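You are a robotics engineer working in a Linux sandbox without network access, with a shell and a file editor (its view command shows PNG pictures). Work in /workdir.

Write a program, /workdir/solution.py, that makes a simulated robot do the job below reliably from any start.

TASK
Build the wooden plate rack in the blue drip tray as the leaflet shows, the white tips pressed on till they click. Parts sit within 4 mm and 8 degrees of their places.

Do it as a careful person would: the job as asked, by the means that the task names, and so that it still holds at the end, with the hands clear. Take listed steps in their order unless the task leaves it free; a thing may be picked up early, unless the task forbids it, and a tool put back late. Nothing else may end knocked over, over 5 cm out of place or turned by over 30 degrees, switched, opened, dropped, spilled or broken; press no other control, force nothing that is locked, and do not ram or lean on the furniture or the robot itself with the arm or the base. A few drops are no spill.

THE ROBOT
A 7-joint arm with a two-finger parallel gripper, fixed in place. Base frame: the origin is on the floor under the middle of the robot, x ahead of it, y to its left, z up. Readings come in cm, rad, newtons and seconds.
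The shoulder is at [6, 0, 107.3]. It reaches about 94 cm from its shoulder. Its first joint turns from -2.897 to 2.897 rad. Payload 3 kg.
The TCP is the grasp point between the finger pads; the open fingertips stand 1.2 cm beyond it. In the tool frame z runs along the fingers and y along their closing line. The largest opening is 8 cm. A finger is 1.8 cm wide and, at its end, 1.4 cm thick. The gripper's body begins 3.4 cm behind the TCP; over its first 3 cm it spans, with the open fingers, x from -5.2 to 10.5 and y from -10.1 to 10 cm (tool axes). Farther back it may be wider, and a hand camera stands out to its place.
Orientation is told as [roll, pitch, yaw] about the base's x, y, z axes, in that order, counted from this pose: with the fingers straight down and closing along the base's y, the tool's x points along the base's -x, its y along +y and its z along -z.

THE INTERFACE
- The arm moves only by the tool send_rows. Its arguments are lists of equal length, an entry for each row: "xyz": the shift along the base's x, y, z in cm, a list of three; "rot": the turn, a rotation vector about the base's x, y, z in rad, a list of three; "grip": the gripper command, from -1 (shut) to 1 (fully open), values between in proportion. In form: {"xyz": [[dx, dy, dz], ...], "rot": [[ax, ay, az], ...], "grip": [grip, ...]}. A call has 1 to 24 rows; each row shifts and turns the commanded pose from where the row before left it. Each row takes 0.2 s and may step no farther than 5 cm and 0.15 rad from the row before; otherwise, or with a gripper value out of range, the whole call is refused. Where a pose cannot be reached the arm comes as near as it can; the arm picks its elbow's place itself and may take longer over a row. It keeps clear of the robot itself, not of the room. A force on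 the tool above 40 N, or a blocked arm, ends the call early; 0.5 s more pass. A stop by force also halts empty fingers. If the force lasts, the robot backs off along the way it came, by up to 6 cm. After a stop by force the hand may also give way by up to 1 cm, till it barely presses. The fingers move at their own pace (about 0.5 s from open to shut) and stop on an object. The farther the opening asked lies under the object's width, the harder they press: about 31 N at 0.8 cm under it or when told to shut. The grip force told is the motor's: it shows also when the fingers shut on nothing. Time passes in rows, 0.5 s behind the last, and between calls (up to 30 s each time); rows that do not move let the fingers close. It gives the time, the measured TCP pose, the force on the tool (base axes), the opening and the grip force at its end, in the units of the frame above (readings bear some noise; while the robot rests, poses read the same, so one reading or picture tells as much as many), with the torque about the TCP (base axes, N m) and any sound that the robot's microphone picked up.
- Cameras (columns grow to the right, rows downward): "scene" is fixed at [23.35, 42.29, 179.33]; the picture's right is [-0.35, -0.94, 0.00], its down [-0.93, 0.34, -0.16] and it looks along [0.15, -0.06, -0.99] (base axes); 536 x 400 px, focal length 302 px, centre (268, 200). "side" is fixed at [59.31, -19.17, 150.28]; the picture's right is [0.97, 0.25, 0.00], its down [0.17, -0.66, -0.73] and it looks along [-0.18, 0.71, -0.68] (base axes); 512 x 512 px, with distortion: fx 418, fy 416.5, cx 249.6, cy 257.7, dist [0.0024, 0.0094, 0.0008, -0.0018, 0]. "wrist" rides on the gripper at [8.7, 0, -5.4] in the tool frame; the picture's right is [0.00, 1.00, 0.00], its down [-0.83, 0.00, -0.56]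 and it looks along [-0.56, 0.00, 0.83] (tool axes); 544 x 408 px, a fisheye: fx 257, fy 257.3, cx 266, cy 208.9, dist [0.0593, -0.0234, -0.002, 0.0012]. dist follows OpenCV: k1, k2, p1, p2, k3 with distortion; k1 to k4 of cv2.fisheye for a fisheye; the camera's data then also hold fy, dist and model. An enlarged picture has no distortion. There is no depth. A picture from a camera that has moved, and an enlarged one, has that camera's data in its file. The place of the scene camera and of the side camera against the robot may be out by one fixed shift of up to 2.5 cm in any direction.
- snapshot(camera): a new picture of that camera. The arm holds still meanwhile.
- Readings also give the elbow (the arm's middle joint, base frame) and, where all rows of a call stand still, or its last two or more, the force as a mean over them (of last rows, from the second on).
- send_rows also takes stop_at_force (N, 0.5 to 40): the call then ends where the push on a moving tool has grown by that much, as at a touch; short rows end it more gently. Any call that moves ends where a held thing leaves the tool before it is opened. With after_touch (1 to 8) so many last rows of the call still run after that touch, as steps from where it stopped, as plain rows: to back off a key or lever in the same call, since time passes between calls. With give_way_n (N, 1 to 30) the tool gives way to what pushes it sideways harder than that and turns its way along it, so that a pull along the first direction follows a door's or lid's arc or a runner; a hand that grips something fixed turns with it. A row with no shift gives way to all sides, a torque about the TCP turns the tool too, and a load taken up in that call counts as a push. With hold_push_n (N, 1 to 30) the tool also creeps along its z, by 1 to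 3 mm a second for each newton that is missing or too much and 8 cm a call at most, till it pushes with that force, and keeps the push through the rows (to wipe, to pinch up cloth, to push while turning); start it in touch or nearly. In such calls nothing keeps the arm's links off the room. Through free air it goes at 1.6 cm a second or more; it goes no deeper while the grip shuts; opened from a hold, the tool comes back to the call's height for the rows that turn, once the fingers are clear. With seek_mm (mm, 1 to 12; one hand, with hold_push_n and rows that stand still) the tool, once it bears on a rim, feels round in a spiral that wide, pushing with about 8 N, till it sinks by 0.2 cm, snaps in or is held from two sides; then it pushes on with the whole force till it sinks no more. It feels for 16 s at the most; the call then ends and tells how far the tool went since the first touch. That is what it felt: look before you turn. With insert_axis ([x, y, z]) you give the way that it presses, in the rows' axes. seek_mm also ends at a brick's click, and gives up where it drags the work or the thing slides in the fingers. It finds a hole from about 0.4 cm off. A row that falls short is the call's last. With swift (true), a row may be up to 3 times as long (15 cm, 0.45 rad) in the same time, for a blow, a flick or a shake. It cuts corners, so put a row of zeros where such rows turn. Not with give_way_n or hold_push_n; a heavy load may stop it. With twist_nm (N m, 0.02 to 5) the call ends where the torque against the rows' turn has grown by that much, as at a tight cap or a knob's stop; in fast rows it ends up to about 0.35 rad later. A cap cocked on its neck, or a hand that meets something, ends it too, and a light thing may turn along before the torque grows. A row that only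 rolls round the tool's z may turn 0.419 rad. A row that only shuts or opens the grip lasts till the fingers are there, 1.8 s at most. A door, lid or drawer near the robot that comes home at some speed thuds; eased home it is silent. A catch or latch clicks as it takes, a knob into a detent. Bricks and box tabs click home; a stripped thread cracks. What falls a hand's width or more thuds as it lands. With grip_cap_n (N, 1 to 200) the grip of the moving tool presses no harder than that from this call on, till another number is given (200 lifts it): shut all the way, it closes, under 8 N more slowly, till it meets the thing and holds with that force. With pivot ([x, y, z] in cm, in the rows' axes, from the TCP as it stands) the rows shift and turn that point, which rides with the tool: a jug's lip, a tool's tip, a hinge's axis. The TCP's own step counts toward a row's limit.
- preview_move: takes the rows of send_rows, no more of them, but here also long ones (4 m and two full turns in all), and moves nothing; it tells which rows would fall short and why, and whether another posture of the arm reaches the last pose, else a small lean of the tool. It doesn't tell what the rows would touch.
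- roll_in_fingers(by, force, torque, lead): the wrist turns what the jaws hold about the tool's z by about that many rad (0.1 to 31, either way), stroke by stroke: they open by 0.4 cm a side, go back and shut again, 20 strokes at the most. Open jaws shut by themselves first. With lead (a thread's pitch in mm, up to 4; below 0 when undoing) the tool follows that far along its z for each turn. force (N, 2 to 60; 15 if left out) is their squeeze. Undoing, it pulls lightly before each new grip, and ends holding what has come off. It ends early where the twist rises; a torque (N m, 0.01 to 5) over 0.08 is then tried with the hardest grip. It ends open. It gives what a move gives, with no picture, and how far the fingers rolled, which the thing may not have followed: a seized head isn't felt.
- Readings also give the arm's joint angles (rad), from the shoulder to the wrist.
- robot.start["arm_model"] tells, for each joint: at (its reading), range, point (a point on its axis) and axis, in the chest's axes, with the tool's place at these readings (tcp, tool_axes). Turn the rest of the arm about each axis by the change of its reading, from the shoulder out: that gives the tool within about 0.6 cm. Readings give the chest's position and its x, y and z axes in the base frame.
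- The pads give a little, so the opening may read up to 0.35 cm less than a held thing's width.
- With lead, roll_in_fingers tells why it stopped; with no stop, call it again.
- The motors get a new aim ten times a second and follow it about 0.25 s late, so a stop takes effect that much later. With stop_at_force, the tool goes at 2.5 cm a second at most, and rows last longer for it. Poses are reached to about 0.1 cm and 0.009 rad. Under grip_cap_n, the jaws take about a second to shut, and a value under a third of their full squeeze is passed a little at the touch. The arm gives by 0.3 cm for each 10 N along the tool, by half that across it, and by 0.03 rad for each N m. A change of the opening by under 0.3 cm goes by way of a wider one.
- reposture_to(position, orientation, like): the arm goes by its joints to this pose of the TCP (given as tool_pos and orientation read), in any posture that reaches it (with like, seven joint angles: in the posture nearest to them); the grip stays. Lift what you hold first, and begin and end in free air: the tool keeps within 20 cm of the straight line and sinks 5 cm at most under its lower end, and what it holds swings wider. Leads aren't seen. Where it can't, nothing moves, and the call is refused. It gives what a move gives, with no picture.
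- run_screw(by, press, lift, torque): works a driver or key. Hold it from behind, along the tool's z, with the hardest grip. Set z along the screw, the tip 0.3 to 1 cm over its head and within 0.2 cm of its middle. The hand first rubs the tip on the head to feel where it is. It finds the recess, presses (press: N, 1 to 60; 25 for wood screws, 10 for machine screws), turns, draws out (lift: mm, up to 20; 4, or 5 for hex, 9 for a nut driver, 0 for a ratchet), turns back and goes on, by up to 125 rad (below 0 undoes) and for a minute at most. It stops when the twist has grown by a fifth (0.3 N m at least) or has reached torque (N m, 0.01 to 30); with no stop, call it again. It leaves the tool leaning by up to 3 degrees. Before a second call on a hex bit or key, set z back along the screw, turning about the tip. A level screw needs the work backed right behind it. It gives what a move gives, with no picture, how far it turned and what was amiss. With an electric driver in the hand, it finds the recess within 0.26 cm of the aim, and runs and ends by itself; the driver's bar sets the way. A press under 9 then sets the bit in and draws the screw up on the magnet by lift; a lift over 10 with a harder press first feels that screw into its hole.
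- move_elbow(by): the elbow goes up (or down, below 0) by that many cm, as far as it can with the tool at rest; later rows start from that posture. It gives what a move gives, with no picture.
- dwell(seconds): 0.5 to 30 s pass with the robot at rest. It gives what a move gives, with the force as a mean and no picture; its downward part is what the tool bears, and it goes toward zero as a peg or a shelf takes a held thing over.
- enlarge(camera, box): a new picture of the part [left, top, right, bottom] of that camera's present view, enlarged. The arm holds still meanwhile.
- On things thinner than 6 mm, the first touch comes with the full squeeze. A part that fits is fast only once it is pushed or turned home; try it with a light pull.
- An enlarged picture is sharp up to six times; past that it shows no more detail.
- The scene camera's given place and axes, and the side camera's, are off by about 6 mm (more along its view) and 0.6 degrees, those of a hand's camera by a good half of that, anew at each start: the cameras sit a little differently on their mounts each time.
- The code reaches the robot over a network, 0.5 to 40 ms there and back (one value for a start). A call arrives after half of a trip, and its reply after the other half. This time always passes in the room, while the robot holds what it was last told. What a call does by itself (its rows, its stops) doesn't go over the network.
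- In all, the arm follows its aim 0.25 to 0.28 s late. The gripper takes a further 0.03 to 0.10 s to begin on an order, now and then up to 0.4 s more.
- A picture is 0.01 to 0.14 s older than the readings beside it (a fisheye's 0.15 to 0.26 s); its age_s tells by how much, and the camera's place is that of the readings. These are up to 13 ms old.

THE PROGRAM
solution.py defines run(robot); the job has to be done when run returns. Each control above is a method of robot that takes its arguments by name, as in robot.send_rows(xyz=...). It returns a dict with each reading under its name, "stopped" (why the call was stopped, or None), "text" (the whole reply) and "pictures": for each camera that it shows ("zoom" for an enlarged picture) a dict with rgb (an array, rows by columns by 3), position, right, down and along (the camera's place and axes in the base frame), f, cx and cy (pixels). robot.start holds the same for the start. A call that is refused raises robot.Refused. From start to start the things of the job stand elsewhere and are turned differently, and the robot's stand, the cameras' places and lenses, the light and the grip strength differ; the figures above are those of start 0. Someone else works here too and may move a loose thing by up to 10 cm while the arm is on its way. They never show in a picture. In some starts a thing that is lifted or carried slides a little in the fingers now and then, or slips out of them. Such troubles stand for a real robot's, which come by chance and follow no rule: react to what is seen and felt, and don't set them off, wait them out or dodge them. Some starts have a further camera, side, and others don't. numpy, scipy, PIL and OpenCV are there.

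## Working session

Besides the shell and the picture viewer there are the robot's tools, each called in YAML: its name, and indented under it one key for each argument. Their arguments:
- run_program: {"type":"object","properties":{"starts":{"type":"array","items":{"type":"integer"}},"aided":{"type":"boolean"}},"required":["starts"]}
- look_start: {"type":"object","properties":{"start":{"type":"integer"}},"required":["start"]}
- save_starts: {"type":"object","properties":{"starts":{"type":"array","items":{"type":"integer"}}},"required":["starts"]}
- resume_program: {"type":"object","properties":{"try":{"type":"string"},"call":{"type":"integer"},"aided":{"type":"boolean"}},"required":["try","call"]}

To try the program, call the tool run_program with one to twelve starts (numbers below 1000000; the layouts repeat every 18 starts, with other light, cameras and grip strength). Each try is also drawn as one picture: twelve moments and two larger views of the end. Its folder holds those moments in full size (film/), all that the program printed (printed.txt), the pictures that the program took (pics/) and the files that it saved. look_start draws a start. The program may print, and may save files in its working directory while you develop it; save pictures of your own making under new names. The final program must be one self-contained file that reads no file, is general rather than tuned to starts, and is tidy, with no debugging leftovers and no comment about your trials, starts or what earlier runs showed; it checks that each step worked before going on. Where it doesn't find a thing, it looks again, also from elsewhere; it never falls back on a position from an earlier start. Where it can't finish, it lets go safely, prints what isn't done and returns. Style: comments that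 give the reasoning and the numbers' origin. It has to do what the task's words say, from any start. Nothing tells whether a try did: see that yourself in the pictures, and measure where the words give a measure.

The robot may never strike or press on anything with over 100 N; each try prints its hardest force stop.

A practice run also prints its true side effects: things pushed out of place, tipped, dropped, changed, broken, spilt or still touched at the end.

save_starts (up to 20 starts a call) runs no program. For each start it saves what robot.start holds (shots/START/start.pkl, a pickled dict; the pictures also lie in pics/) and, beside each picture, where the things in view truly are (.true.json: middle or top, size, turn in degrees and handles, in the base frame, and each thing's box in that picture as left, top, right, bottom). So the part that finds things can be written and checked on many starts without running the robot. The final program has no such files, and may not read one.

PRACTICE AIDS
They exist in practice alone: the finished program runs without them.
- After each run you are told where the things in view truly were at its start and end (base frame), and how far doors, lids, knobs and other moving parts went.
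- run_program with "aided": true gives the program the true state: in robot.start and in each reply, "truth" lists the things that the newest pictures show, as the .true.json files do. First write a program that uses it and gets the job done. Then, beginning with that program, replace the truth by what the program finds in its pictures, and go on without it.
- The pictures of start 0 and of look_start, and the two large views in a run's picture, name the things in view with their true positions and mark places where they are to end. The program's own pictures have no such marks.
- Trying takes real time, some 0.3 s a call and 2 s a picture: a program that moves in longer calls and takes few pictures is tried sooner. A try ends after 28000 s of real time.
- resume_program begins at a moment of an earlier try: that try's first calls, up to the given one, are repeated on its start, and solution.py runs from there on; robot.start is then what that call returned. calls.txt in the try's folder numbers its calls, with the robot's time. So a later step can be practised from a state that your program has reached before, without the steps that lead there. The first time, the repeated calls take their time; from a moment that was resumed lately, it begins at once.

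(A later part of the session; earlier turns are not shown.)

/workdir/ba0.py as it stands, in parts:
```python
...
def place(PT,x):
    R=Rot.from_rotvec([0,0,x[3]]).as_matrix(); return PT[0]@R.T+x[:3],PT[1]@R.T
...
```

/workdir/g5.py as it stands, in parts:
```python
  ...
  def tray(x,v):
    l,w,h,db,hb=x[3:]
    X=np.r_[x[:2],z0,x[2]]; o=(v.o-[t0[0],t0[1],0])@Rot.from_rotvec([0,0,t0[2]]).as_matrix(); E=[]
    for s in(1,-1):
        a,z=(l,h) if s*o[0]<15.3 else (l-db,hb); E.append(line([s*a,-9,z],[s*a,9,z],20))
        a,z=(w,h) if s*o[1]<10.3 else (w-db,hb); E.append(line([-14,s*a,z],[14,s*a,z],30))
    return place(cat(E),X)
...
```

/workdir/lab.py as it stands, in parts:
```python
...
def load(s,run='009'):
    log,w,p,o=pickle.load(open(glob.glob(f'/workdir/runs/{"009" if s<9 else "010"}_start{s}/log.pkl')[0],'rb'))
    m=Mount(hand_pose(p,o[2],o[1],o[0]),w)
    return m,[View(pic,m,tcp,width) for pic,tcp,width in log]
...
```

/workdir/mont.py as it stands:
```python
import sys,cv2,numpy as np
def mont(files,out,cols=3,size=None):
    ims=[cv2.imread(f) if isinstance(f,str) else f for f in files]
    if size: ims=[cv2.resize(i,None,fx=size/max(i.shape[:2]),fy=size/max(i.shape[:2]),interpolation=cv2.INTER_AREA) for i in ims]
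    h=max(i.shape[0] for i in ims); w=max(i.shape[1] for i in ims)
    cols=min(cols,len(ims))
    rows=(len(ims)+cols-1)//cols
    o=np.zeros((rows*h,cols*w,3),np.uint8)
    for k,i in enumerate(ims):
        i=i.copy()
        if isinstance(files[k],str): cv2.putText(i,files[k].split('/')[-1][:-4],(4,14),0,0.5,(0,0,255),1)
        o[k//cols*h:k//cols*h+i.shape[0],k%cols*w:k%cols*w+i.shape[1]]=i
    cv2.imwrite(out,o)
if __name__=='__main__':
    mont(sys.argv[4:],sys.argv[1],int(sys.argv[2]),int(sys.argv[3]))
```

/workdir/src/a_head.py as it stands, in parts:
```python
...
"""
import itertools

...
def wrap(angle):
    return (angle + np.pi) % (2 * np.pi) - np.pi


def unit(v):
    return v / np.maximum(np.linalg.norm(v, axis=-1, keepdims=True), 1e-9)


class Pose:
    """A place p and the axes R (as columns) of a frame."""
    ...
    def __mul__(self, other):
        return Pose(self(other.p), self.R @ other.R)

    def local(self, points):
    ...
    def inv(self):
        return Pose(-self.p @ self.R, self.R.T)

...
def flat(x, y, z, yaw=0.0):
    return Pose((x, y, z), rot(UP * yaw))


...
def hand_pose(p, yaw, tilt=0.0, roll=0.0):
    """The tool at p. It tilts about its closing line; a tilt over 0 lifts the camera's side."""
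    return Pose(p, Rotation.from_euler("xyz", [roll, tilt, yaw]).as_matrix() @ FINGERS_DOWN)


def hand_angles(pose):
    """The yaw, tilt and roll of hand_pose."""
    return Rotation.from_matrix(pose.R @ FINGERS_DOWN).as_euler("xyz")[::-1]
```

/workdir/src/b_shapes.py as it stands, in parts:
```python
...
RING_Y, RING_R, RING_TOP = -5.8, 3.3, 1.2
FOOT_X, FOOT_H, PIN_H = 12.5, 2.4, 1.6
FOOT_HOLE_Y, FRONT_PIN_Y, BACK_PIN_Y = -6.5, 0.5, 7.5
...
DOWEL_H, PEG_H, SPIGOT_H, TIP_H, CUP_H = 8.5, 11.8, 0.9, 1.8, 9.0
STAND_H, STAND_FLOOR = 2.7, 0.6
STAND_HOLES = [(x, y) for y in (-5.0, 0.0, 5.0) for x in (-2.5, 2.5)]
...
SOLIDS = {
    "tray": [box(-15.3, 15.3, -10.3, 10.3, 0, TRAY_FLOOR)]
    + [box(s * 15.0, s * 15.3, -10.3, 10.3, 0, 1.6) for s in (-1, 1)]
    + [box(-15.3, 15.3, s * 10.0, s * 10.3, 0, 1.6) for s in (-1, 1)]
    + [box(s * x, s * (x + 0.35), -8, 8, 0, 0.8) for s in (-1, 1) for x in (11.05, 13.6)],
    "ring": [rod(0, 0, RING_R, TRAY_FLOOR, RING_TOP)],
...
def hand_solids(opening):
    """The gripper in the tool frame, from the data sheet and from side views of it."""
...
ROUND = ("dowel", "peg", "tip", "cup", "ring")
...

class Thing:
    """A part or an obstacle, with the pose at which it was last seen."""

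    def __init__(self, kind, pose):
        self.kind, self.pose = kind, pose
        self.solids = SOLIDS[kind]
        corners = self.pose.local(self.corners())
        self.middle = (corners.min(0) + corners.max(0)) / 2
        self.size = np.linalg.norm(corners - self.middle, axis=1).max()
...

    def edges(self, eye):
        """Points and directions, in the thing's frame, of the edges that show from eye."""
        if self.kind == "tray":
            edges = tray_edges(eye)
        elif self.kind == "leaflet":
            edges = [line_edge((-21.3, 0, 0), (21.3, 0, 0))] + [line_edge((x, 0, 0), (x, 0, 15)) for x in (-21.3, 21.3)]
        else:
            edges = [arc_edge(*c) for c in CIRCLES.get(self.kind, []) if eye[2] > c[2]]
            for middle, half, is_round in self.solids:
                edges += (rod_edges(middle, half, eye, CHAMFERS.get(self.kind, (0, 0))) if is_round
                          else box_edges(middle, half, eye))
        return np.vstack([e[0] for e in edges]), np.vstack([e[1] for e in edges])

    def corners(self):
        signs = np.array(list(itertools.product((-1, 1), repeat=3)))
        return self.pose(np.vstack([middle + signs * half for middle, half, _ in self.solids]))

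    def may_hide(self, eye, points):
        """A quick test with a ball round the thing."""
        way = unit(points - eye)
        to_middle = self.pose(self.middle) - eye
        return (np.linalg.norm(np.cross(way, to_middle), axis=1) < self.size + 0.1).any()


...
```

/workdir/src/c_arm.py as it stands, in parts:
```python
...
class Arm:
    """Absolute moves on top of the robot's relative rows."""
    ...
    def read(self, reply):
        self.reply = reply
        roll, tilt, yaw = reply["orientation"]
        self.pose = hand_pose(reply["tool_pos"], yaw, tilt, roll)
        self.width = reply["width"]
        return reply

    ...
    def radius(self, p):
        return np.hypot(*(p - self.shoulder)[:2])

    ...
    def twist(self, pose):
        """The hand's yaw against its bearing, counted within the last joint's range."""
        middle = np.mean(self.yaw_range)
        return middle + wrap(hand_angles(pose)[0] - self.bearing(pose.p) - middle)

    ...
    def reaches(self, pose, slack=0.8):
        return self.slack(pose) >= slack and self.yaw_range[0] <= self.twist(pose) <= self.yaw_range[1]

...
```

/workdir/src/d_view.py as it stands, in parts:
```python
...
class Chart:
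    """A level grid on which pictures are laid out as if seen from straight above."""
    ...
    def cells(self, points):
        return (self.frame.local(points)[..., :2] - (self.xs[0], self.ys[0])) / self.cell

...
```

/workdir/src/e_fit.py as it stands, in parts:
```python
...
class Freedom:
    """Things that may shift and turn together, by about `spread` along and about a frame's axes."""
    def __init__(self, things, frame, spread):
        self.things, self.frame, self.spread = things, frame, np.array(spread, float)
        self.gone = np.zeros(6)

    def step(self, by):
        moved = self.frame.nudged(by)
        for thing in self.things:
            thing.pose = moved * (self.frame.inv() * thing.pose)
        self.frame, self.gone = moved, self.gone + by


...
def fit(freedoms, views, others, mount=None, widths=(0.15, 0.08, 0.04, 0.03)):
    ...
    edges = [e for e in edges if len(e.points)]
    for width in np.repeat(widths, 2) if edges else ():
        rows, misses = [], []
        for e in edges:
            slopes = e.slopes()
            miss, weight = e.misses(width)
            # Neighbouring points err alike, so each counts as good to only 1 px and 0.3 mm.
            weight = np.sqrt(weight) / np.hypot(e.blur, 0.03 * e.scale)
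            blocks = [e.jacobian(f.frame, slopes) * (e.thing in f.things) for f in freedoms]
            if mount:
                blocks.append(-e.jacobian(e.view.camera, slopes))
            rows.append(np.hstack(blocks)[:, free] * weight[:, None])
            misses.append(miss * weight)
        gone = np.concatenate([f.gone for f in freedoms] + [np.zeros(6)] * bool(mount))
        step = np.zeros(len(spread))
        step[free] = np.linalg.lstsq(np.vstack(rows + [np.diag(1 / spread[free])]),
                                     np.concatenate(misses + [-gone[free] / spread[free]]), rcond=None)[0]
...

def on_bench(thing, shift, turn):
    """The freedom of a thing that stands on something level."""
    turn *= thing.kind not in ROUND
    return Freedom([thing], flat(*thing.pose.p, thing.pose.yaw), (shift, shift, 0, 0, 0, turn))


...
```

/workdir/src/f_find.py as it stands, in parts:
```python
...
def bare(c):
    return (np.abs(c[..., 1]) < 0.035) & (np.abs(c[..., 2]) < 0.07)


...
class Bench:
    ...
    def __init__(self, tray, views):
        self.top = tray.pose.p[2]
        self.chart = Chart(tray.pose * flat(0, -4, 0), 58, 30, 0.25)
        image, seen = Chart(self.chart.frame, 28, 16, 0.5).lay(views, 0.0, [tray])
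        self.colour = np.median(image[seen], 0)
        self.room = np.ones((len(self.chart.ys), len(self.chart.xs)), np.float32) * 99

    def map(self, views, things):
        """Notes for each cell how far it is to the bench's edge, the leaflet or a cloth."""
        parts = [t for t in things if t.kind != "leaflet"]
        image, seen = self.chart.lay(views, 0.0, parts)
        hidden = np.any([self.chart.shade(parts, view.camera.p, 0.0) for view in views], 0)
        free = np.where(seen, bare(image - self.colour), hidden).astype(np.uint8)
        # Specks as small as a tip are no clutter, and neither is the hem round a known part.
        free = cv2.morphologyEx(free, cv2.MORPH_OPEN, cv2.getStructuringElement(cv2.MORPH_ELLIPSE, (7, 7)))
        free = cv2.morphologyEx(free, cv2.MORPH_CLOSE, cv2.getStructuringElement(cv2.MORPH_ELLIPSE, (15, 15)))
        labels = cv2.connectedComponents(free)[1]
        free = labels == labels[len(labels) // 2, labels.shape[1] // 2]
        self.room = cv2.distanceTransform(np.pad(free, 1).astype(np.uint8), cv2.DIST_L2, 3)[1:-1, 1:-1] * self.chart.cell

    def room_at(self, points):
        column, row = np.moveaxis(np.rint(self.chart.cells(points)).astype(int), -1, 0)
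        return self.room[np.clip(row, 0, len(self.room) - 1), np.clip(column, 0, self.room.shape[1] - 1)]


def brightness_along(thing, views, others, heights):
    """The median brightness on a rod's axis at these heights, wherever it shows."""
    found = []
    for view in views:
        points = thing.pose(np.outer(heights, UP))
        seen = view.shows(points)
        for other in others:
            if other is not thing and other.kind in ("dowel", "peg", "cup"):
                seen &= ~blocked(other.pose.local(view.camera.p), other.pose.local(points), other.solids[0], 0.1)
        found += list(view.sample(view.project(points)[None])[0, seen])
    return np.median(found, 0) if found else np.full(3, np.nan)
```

View /workdir/pics/m.png

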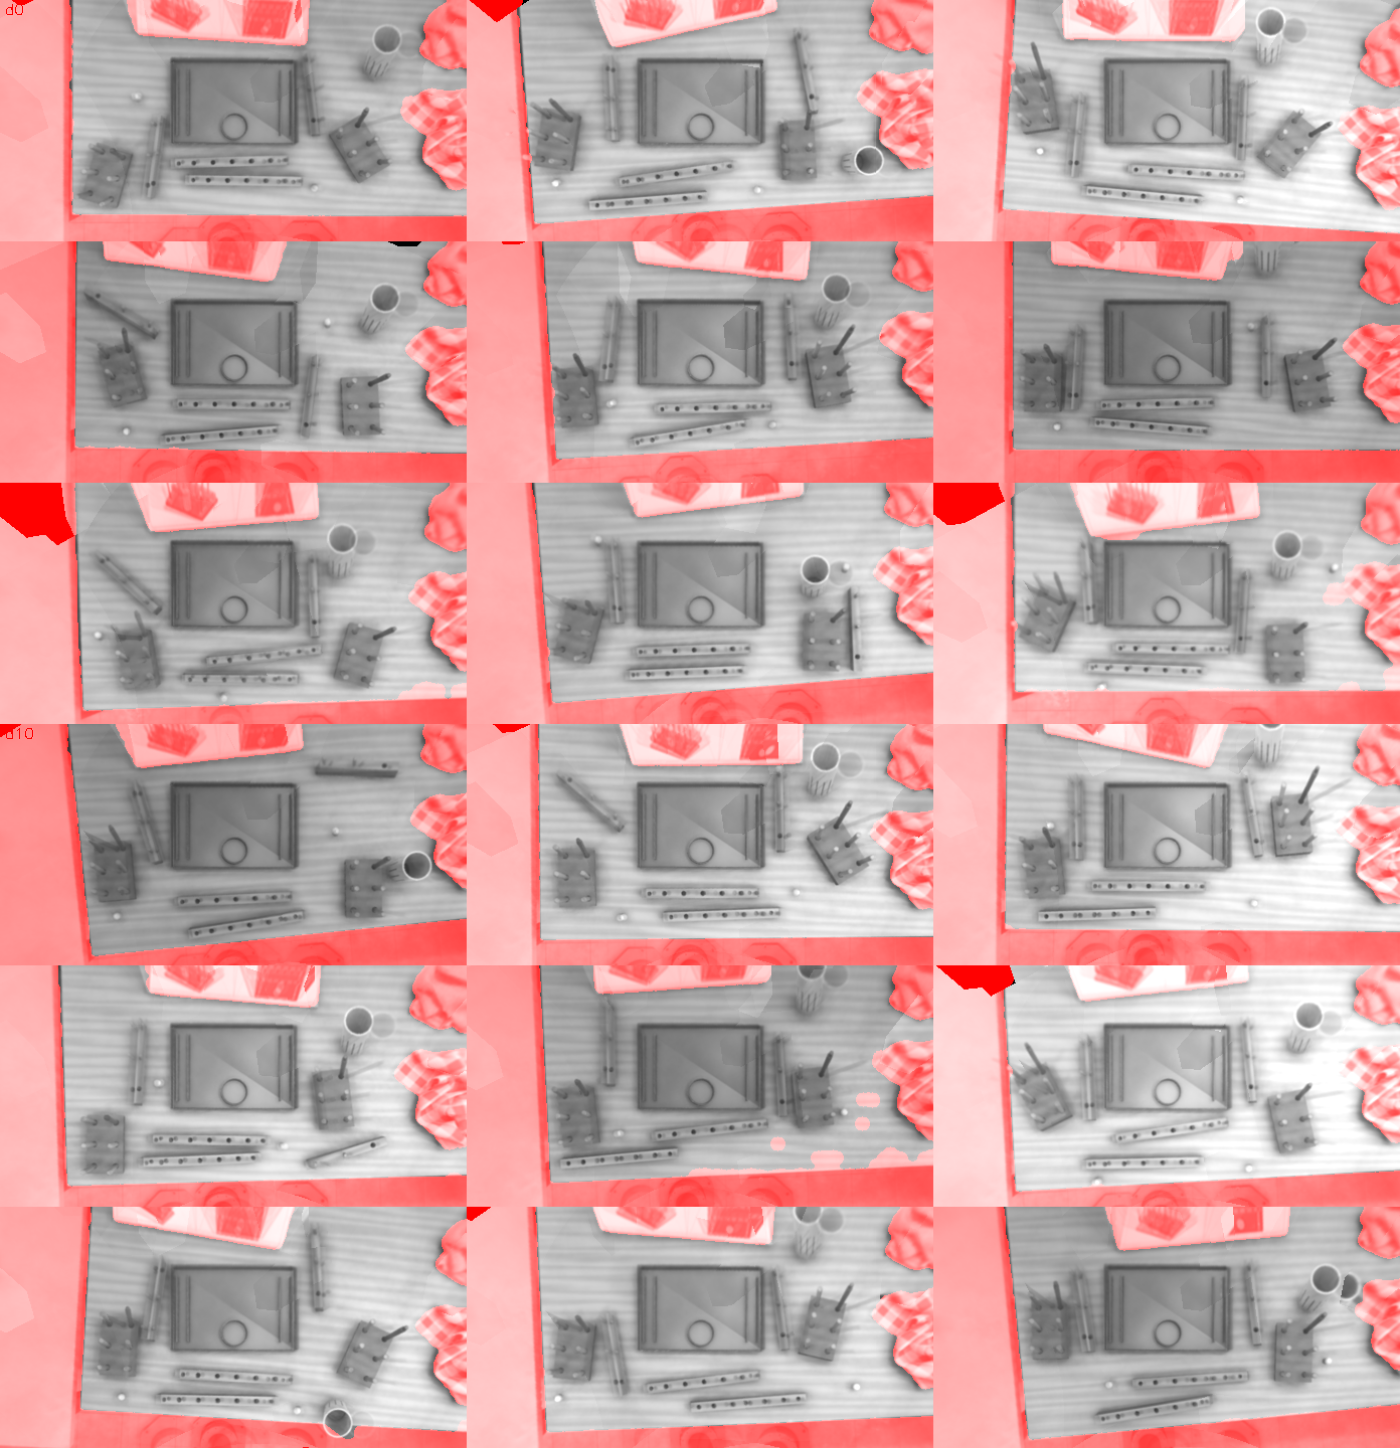

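```bash
cd /workdir && python3 - <<'E'
p='src/b_shapes.py'; s=open(p).read()
a=s.index("class Thing:"); b=s.index("    def edges(self, eye):")
s=s[:a]+'''@functools.lru_cache(None)
def surface(kind):
    """Points on the kind's solids, near enough together that no finger passes between them."""
    gap, points = 0.7 if kind == "leaflet" else 0.4, []
    for middle, half, is_round in SOLIDS[kind]:
        grid = np.stack(np.meshgrid(*[np.linspace(-1, 1, int(2 * h / gap) + 2) for h in half]), -1).reshape(-1, 3)
        grid = grid[np.abs(grid).max(1) == 1]
        if is_round:
            grid[:, :2] = unit(grid[:, :2]) * np.abs(grid[:, :2]).max(1, keepdims=True)
        points.append(middle + half * grid[grid[:, 2] > -1])
    return np.vstack(points)


def distance_to(points, solid):
    """How far the nearest of the points is from a box; below 0 inside it."""
    if not len(points):
        return np.inf
    x, y, z = (np.abs(points - solid[0]) - solid[1]).T
    outside = np.sqrt(np.maximum(x, 0) ** 2 + np.maximum(y, 0) ** 2 + np.maximum(z, 0) ** 2)
    return (outside + np.minimum(np.maximum(np.maximum(x, y), z), 0)).min()


def corners_of(solids):
    signs = np.array(list(itertools.product((-1, 1), repeat=3)))
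    return np.vstack([middle + signs * half for middle, half, _ in solids])


class Thing:
    """A part or an obstacle, with the pose at which it was last seen."""

    def __init__(self, kind, pose, home=None):
        self.kind, self.pose, self.solids = kind, pose, SOLIDS[kind]
        corners = corners_of(self.solids)
        self.middle = (corners.min(0) + corners.max(0)) / 2
        self.size = np.linalg.norm(corners - self.middle, axis=1).max()
        self.home, self.riders = None, []  # what it stands in or on, and what stands in or on it
        self.settle_on(home)

    def settle_on(self, home):
        if self.home:
            self.home.riders.remove(self)
        self.home = home
        if home:
            home.riders.append(self)

    def family(self):
        return [self] + [t for rider in self.riders for t in rider.family()]

    def move_to(self, pose):
        change = pose * self.pose.inv()
        for thing in self.family():
            thing.pose = change * thing.pose

    def points(self):
        return self.pose(surface(self.kind))

'''+s[b:]
a=s.index("    def corners(self):"); b=s.index("    def may_hide")
s=s[:a]+'''    def corners(self):
        return self.pose(corners_of(self.solids))

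'''+s[b:]
s=s.replace("STAND_H, STAND_FLOOR","RAIL_HOLE, FOOT_HOLE = 1.5, 1.8  # the holes' depths\nSTAND_H, STAND_FLOOR",1)
open(p,'w').write(s)
p='src/a_head.py'; s=open(p).read()
s=s.replace("import itertools","import functools\nimport itertools")
s=s.replace('''        return Pose(self(other.p), self.R @ other.R)
''','''        R = self.R @ other.R
        return Pose(self(other.p), 1.5 * R - 0.5 * R @ R.T @ R)  # keeps rounding from growing
''')
open(p,'w').write(s)
p='src/e_fit.py'; s=open(p).read()
s=s.replace('''        self.gone = np.zeros(6)
''','''        self.moved = {t for thing in things for t in thing.family()}
        self.gone = np.zeros(6)
''')
s=s.replace("for thing in self.things:\n            thing.pose = moved","for thing in self.moved:\n            thing.pose = moved")
s=s.replace("(e.thing in f.things)","(e.thing in f.moved)")
s=s.replace("def on_bench(thing, shift, turn):","def on_bench(thing, shift, turn, helpers=()):").replace("return Freedom([thing], flat(*thing.pose.p","return Freedom([thing, *helpers], flat(*thing.pose.p")
open(p,'w').write(s)
p='src/f_find.py'; s=open(p).read()
s=s.replace("    return (np.abs(c[..., 1]) < 0.035) & (np.abs(c[..., 2]) < 0.07)","    return (np.abs(c[..., 1]) < 0.045) & (np.abs(c[..., 2]) < 0.1) & (c[..., 1] + c[..., 2] > -0.13)")
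s=s.replace("Chart(tray.pose * flat(0, -4, 0), 58, 30, 0.25)","Chart(tray.pose * flat(0, -2, 0), 58, 33, 0.25)")
s=s.replace('''        self.room = np.ones((len(self.chart.ys), len(self.chart.xs)), np.float32) * 99
''','''        self.room = self.plain = None
''')
s=s.replace('''        free = np.where(seen, bare(image - self.colour), hidden).astype(np.uint8)
''','''        free = np.where(seen, bare(image - self.colour), hidden).astype(np.uint8)
        self.plain = cv2.blur(free.astype(np.float32), (21, 21))
''')
a=s.index("    def room_at"); b=s.index("def brightness_along")
s=s[:a]+'''    def read(self, grid, points):
        column, row = np.moveaxis(np.rint(self.chart.cells(points)).astype(int), -1, 0)
        return grid[np.clip(row, 0, len(grid) - 1), np.clip(column, 0, grid.shape[1] - 1)]

    def bears(self, pose):
        """Whether there is mostly bench round this place, and not a cloth, the floor or the leaflet."""
        return self.plain is None or self.read(self.plain, pose.p) > 0.5


'''+s[b:]
open(p,'w').write(s)
E
cat > src/g_plan.py <<'E'
# ---------------------------------------------------------------------------------------------
# Choosing grips

WIDTHS = {"foot": 2.0, "rail": 2.2, "dowel": 1.0, "peg": 1.0, "tip": 1.6, "cup": 5.6}
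# Leaning the hand outward lengthens the reach by about 2 cm for each 0.1 rad.
TILTS = (0.0, 0.12, -0.12, 0.25, -0.25, 0.38, -0.38, 0.5, -0.5, 0.62, -0.62, 0.75)


class Grip:
    """The tool's pose in a part's frame, the width that it closes on, and how much it is disliked."""

    def __init__(self, point, yaw, tilt, width, cost=0.0, floor=None):
        self.pose = hand_pose(point, yaw, tilt)
        if floor is not None:  # the fingertips' lowest corner stays at this height
            self.pose.p[2] = floor + 1.2 * np.cos(tilt) + 0.9 * abs(np.sin(tilt))
        self.width, self.cost = width, cost + 4 * abs(tilt) + 0.5 * (tilt != 0)


@functools.lru_cache(None)
def grips(kind):
    """All ways to hold a kind of part, the best first."""
    found, width = [], WIDTHS[kind]
    for tilt in TILTS:
        if kind == "foot":
            # The fingertips must stay over the tray's wall, which stands 1.2 over its floor.
            found += [Grip((0, y, 0), yaw, tilt, width, 0.25 * abs(y), floor=1.38)
                      for y in (0, -2, 2, -4, 4, -6) for yaw in (np.pi / 2, -np.pi / 2)]
            # The middle pin is over the foot's centre of mass and can be held from any side.
            found += [Grip((0, FRONT_PIN_Y, 0), yaw, tilt, 0.8, 3.0, floor=FOOT_H + 0.15)
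                      for yaw in np.radians(np.arange(0, 360, 22.5))]
        elif kind == "rail":
            found += [Grip((x, 0, 0), 0, tilt, width, 0.3 * abs(x), floor=0.35) for x in (0, 2, -2, 4, -4, 6, -6)]
        elif kind == "tip":
            found.append(Grip((0, 0, 0), 0, tilt, width, floor=0.2))
        else:
            height = {"dowel": DOWEL_H - 0.9, "peg": PEG_H - SPIGOT_H - 0.8, "cup": CUP_H - 0.9}[kind]
            found.append(Grip((0, 0, height), 0, tilt, width))
    return sorted(found, key=lambda grip: grip.cost)


def alike(kind, pose):
    """The poses in which a part is just the same as in this one."""
    turns = 24 if kind in ROUND else 2 if kind == "rail" else 1
    return [pose * flat(0, 0, 0, 2 * np.pi * k / turns) for k in range(turns)]


class Site:
    """What is in the hand's way round one place."""

    def __init__(self, arm, bench, things, part, at):
        self.arm, self.bench, self.part = arm, bench, part
        points = np.vstack([t.points() for t in things if t is not part] + [np.zeros((0, 3))])
        apart = np.linalg.norm((points - at)[:, :2], axis=1)
        self.points = points[apart < 14 + part.size + 0.6 * (points[:, 2] - bench.top)]

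    def judge(self, hand, width, part_pose):
        """The cost of this pose of the hand (inf if it won't do), and the opening to use there.

        All things stand on the bench, so a hand that is clear here is also clear straight above.
        """
        high = Pose((*hand.p[:2], self.bench.top + 26), hand.R)
        slack = min(self.arm.slack(hand), self.arm.slack(high) + 0.5)
        if slack < 0.9 or not self.arm.reaches(hand):
            return np.inf, None
        local = hand.local(self.points)
        own = hand.local(part_pose(surface(self.part.kind)))
        body = hand_solids(width)[1]
        free = min(min(distance_to(local, s), distance_to(own, s) + 0.2) for s in body)
        free = min(free, hand(corners_of(body))[:, 2].min() - self.bench.top - 1.5)
        if free < 0.4:
            return np.inf, None
        cost = 1.5 * max(1.6 - free, 0) + 0.6 * max(3.0 - slack, 0) + 0.15 * abs(self.arm.twist(hand))
        local = local[(np.abs(local[:, 0]) < 2.0) & (np.abs(local[:, 1]) < 8)]
        best = np.inf, None
        for play in (0.9, 0.6, 0.4, 0.25):
            opening = min(width + 2 * play, 8.0)
            # The fingers sweep all the way from this opening to the part.
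            fingers = hand_solids(opening)[0] + hand_solids(width)[0]
            gap = min(play, min(distance_to(local, s) for s in fingers))
            if gap >= 0.1:
                best = min(best, (cost + 3 * max(0.6 - gap, 0) + 0.3 * (0.9 - play), opening))
        return best

    def best(self, grip, pose):
        """The cheapest (cost, hand, opening) for this grip on the part at this pose."""
        found = np.inf, None, None
        for same in alike(self.part.kind, pose):
            cost, opening = self.judge(same * grip.pose, grip.width, same)
            if cost < found[0]:
                found = cost, same * grip.pose, opening
        return found


def choose_grip(kind, stops, limit=np.inf):
    """The cheapest grip that serves at all stops, each a (site, pose of the part).

    Returns its cost, the grip, and the hand and the opening at the first stop.
    """
    best = limit, None, None, None
    for grip in grips(kind):
        cost, first = grip.cost, None
        for site, pose in stops:
            if cost < best[0]:
                extra, *hand_and_opening = site.best(grip, pose)
                cost, first = cost + extra, first or hand_and_opening
        if cost < best[0]:
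            best = cost, grip, *first
    return best


E
cat > p1.py <<'E'
from lab import *
class R: pass
def world(s):
    r=R(); r.start=pickle.load(open(f'shots/{s}/start.pkl','rb')); arm=Arm(r)
    K=[Thing(k,Pose(p,Rm)) for k,p,Rm in pickle.load(open(f'/tmp/K{s}.pkl','rb'))]
    K.append(Thing('ring',K[0].pose*flat(0,RING_Y,0),K[0]))
    for st in [t for t in K if t.kind=='stand']:
        if st.pose.R[:,1]@K[0].pose.R[:,1]<0: st.pose=st.pose*flat(0,0,0,np.pi)
        for x,y in STAND_HOLES: K.append(Thing('peg' if (x,y)==(2.5,5) else 'dowel',st.pose*flat(x,y,STAND_FLOOR),st))
    B=R(); B.top=74
    return arm,B,K
if __name__=='__main__':
  for s in range(18):
    arm,B,K=world(s); tray=K[0]; t0=time.time(); line=f'{s}: '
    def show(t,goal):
        S=Site(arm,B,K,t,t.pose.p); c0,g0,_,_=choose_grip(t.kind,[(S,t.pose)])
        if goal is None: return f'{t.kind[0]}{c0:.1f} ' if g0 is None else f'{t.kind[0]}{c0:.1f}/{hand_angles(g0.pose)[1]:.2f} '
        c,g,h,o=choose_grip(t.kind,[(S,t.pose),(Site(arm,B,K,t,goal.p),goal)])
        return f'{c0:.1f}>{c:.1f}'+(f'(t{hand_angles(g.pose)[1]:.2f} y{g.pose.p[1]:.0f} o{o:.1f}) ' if g else ' ')
    for t in K:
        if t.kind=='foot': line+='F '+show(t,tray.pose*flat(np.sign(tray.pose.local(t.pose.p)[0])*12.5,0,.4))
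    for t in K:
        if t.kind in('rail','tip','cup','peg'): line+=show(t,None)
    print(line,round(time.time()-t0,1),flush=True)
E
python3 p1.py
```

```text
0: F 1.8>3.3(t0.00 y0 o2.6) F 0.0>1.3(t0.00 y0 o3.8) r1.4/0.00 r1.4/0.00 c3.3/-0.50 t0.2/0.00 t1.9/0.25 p0.0/0.00 p0.0/0.00  1.0
1: F 0.9>2.6(t0.00 y0 o3.8) F 0.1>1.3(t0.00 y0 o3.8) r0.7/0.00 r0.2/0.00 c0.0/0.00 t3.4/-0.25 t0.1/0.00 p0.0/0.00 p0.5/0.00  0.8
2: F 1.2>2.4(t0.00 y4 o3.2) F 1.1>2.4(t0.00 y-4 o3.8) r0.2/0.00 r0.2/0.00 c2.5/-0.38 t0.0/0.00 t1.4/0.00 p1.5/-0.25 p0.0/0.00  0.9
3: F 3.1>3.3(t0.00 y0 o2.6) F 3.7>4.1(t0.00 y0 o2.6) r0.2/0.00 r0.2/0.00 c1.4/-0.12 t0.0/0.00 t0.1/0.00 p0.0/0.00 p0.0/0.00  1.1
4: F 5.5>5.6(t-0.38 y0 o2.6) F 1.6>2.9(t0.00 y-2 o3.8) r1.1/0.00 r0.2/0.00 cinf t2.8/-0.25 t0.0/0.00 p0.0/0.00 p1.5/-0.25  1.3
5: F 1.6>2.9(t0.00 y4 o3.8) F 3.9>5.3(t0.25 y0 o2.6) r0.4/0.00 r0.7/0.00 c4.6/-0.62 t0.5/0.00 t2.5/0.12 p0.0/0.00 p0.0/0.00  1.7
6: F 0.7>2.5(t0.00 y-2 o3.8) F inf>inf r0.3/0.00 r1.3/0.00 c2.7/-0.50 t0.0/0.00 tinf p0.0/0.00 p0.0/0.00  0.8
7: F 5.0>5.2(t0.25 y0 o2.6) F 0.1>1.4(t0.00 y0 o3.8) r0.9/0.00 r0.9/0.00 c0.0/0.00 tinf t1.5/0.25 p0.0/0.00 p0.0/0.00  1.2
8: F 6.4>6.5(t-0.38 y0 o2.6) F 0.6>2.4(t0.00 y0 o3.2) r1.2/0.00 r1.0/0.00 c1.8/-0.25 tinf p1.4/-0.12 p0.0/0.00  1.2
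9: F 1.7>2.9(t0.00 y4 o3.8) F 0.2>1.5(t0.00 y0 o3.8) r0.2/0.00 r0.7/0.00 c3.0/-0.50 t3.8/0.38 t1.0/0.00 p0.0/0.00 p0.0/0.00  1.1
10: F 4.5>inf F 8.1>8.3(t0.75 y0 o2.6) r0.2/0.00 r0.2/0.00 c0.1/0.00 t0.0/0.00 t2.9/-0.25 p0.0/0.00 p0.7/0.00  1.2
11: F 1.0>2.3(t0.00 y-4 o3.8) F 3.2>3.4(t0.00 y0 o2.6) r0.2/0.00 r0.2/0.00 c2.1/-0.38 t0.0/0.00 t0.0/0.00 p1.5/-0.25 p0.0/0.00  1.0
12: F 0.6>1.9(t0.00 y-2 o3.8) F 5.8>7.5(t0.50 y0 o2.6) r0.9/0.00 r1.0/0.00 c3.8/0.50 t0.0/0.00 t0.0/0.00 p0.0/0.00 p0.5/0.00  0.7
13: F 4.7>4.9(t-0.25 y0 o2.6) F 0.0>1.3(t0.00 y0 o3.8) r0.2/0.00 r0.2/0.00 c4.2/-0.62 t3.2/0.25 t0.0/0.00 p1.0/-0.12 p0.0/0.00  1.6
14: F 0.2>1.8(t0.00 y0 o3.2) F 0.8>2.1(t0.00 y-2 o3.8) r0.3/0.00 r0.3/0.00 c0.0/0.00 t1.0/0.00 t0.8/0.00 p0.0/0.00 p0.0/0.00  0.8
15: F 3.4>3.5(t0.00 y0 o2.6) F 2.0>3.3(t0.12 y4 o3.8) r0.2/0.00 r0.3/0.00 c1.5/-0.25 t0.9/0.00 t0.0/0.00 p0.0/0.00 p0.0/0.00  1.3
16: F 3.1>3.3(t0.00 y0 o2.6) F 0.7>2.0(t0.00 y-2 o3.8) r1.3/0.00 r1.3/0.00 c2.2/-0.38 t0.2/0.00 t0.1/0.00 p0.0/0.00 p0.0/0.00  1.2
17: F 1.3>2.6(t0.00 y0 o3.8) F 5.0>5.2(t0.25 y0 o2.6) r0.2/0.00 r0.3/0.00 c1.0/0.00 t2.2/-0.25 t0.0/0.00 p0.0/0.00 p0.0/0.00  1.9
```

```bash
cd /workdir && python3 - <<'E'
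from p1 import *
arm,B,K=world(6); tray=K[0]
for t in K:
    print(t.kind,tray.pose.local(t.pose.p)[:2].round(1),round(np.degrees(wrap(t.pose.yaw-tray.pose.yaw))),round(arm.radius(t.pose.p),1)) if t.kind!='dowel' else 0
t=[t for t in K if t.kind=='foot'][1]; S=Site(arm,B,K,t,t.pose.p)
for y in (0,2,4,6,7.5,8.8,-4,-6,-8):
  for yaw in (np.pi/2,-np.pi/2):
    for tilt in TILTS:
        g=Grip((0,y,0),yaw,tilt,2,floor=1.38); h=t.pose*g.pose; c=S.judge(h,2,t.pose)
        if c[0]<np.inf: print(y,yaw,tilt,c,arm.slack(h))
for yaw in np.radians(np.arange(0,360,22.5)):
    for tilt in (.38,.5,.62,.75):
        g=Grip((0,.5,0),yaw,tilt,.8,floor=2.55); h=t.pose*g.pose
        if arm.slack(h)>0: print(round(np.degrees(yaw)),tilt,round(arm.slack(h),1),round(np.degrees(arm.twist(h))),np.round([distance_to(h.local(S.points),s) for s in hand_solids(1)[1]],1),np.round([distance_to(h.local(t.points()),s) for s in hand_solids(1)[1]],1))
E
```

```text
tray [0. 0.] 0 80.9
leaflet [ 0.1 15.5] 5 96.2
stand [-23.4 -18.1] 10 71.8
stand [ 30.6 -17. ] -16 65.1
rail [  7.6 -17. ] 6 63.1
rail [  1.9 -22.5] 179 58.4
foot [20.  -2.8] 2 77.4
foot [-25.7   0.3] -133 89.1
cup [26.3  4.5] 0 85.4
tip [ -2.8 -27. ] 0 55.2
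tip [-33.2 -12.6] 0 81.7
ring [ 0.  -5.8] 0 75.2
peg [-21.8 -12.8] 10 75.6
peg [ 34.4 -12.9] -16 70.2
45 0.75 0.4 157 [ 3.4  2.6  2.8 13.1  8.5 -1.5] [1.2 2.5 0.8 9.1 7.2 7.4]
68 0.62 0.3 179 [ 3.9  3.   3.  14.6  9.8  0.5] [2.8 3.1 0.5 9.1 7.2 7.1]
68 0.75 0.9 179 [ 3.4  1.6  2.8 13.2  8.5 -1.4] [ 2.3  2.3 -0.3  9.1  7.2  6.4]
90 0.75 0.5 202 [ 2.1  0.1  2.5 12.6  9.   1.5] [ 2.6  2.3 -0.2  9.1  7.2  6. ]
```

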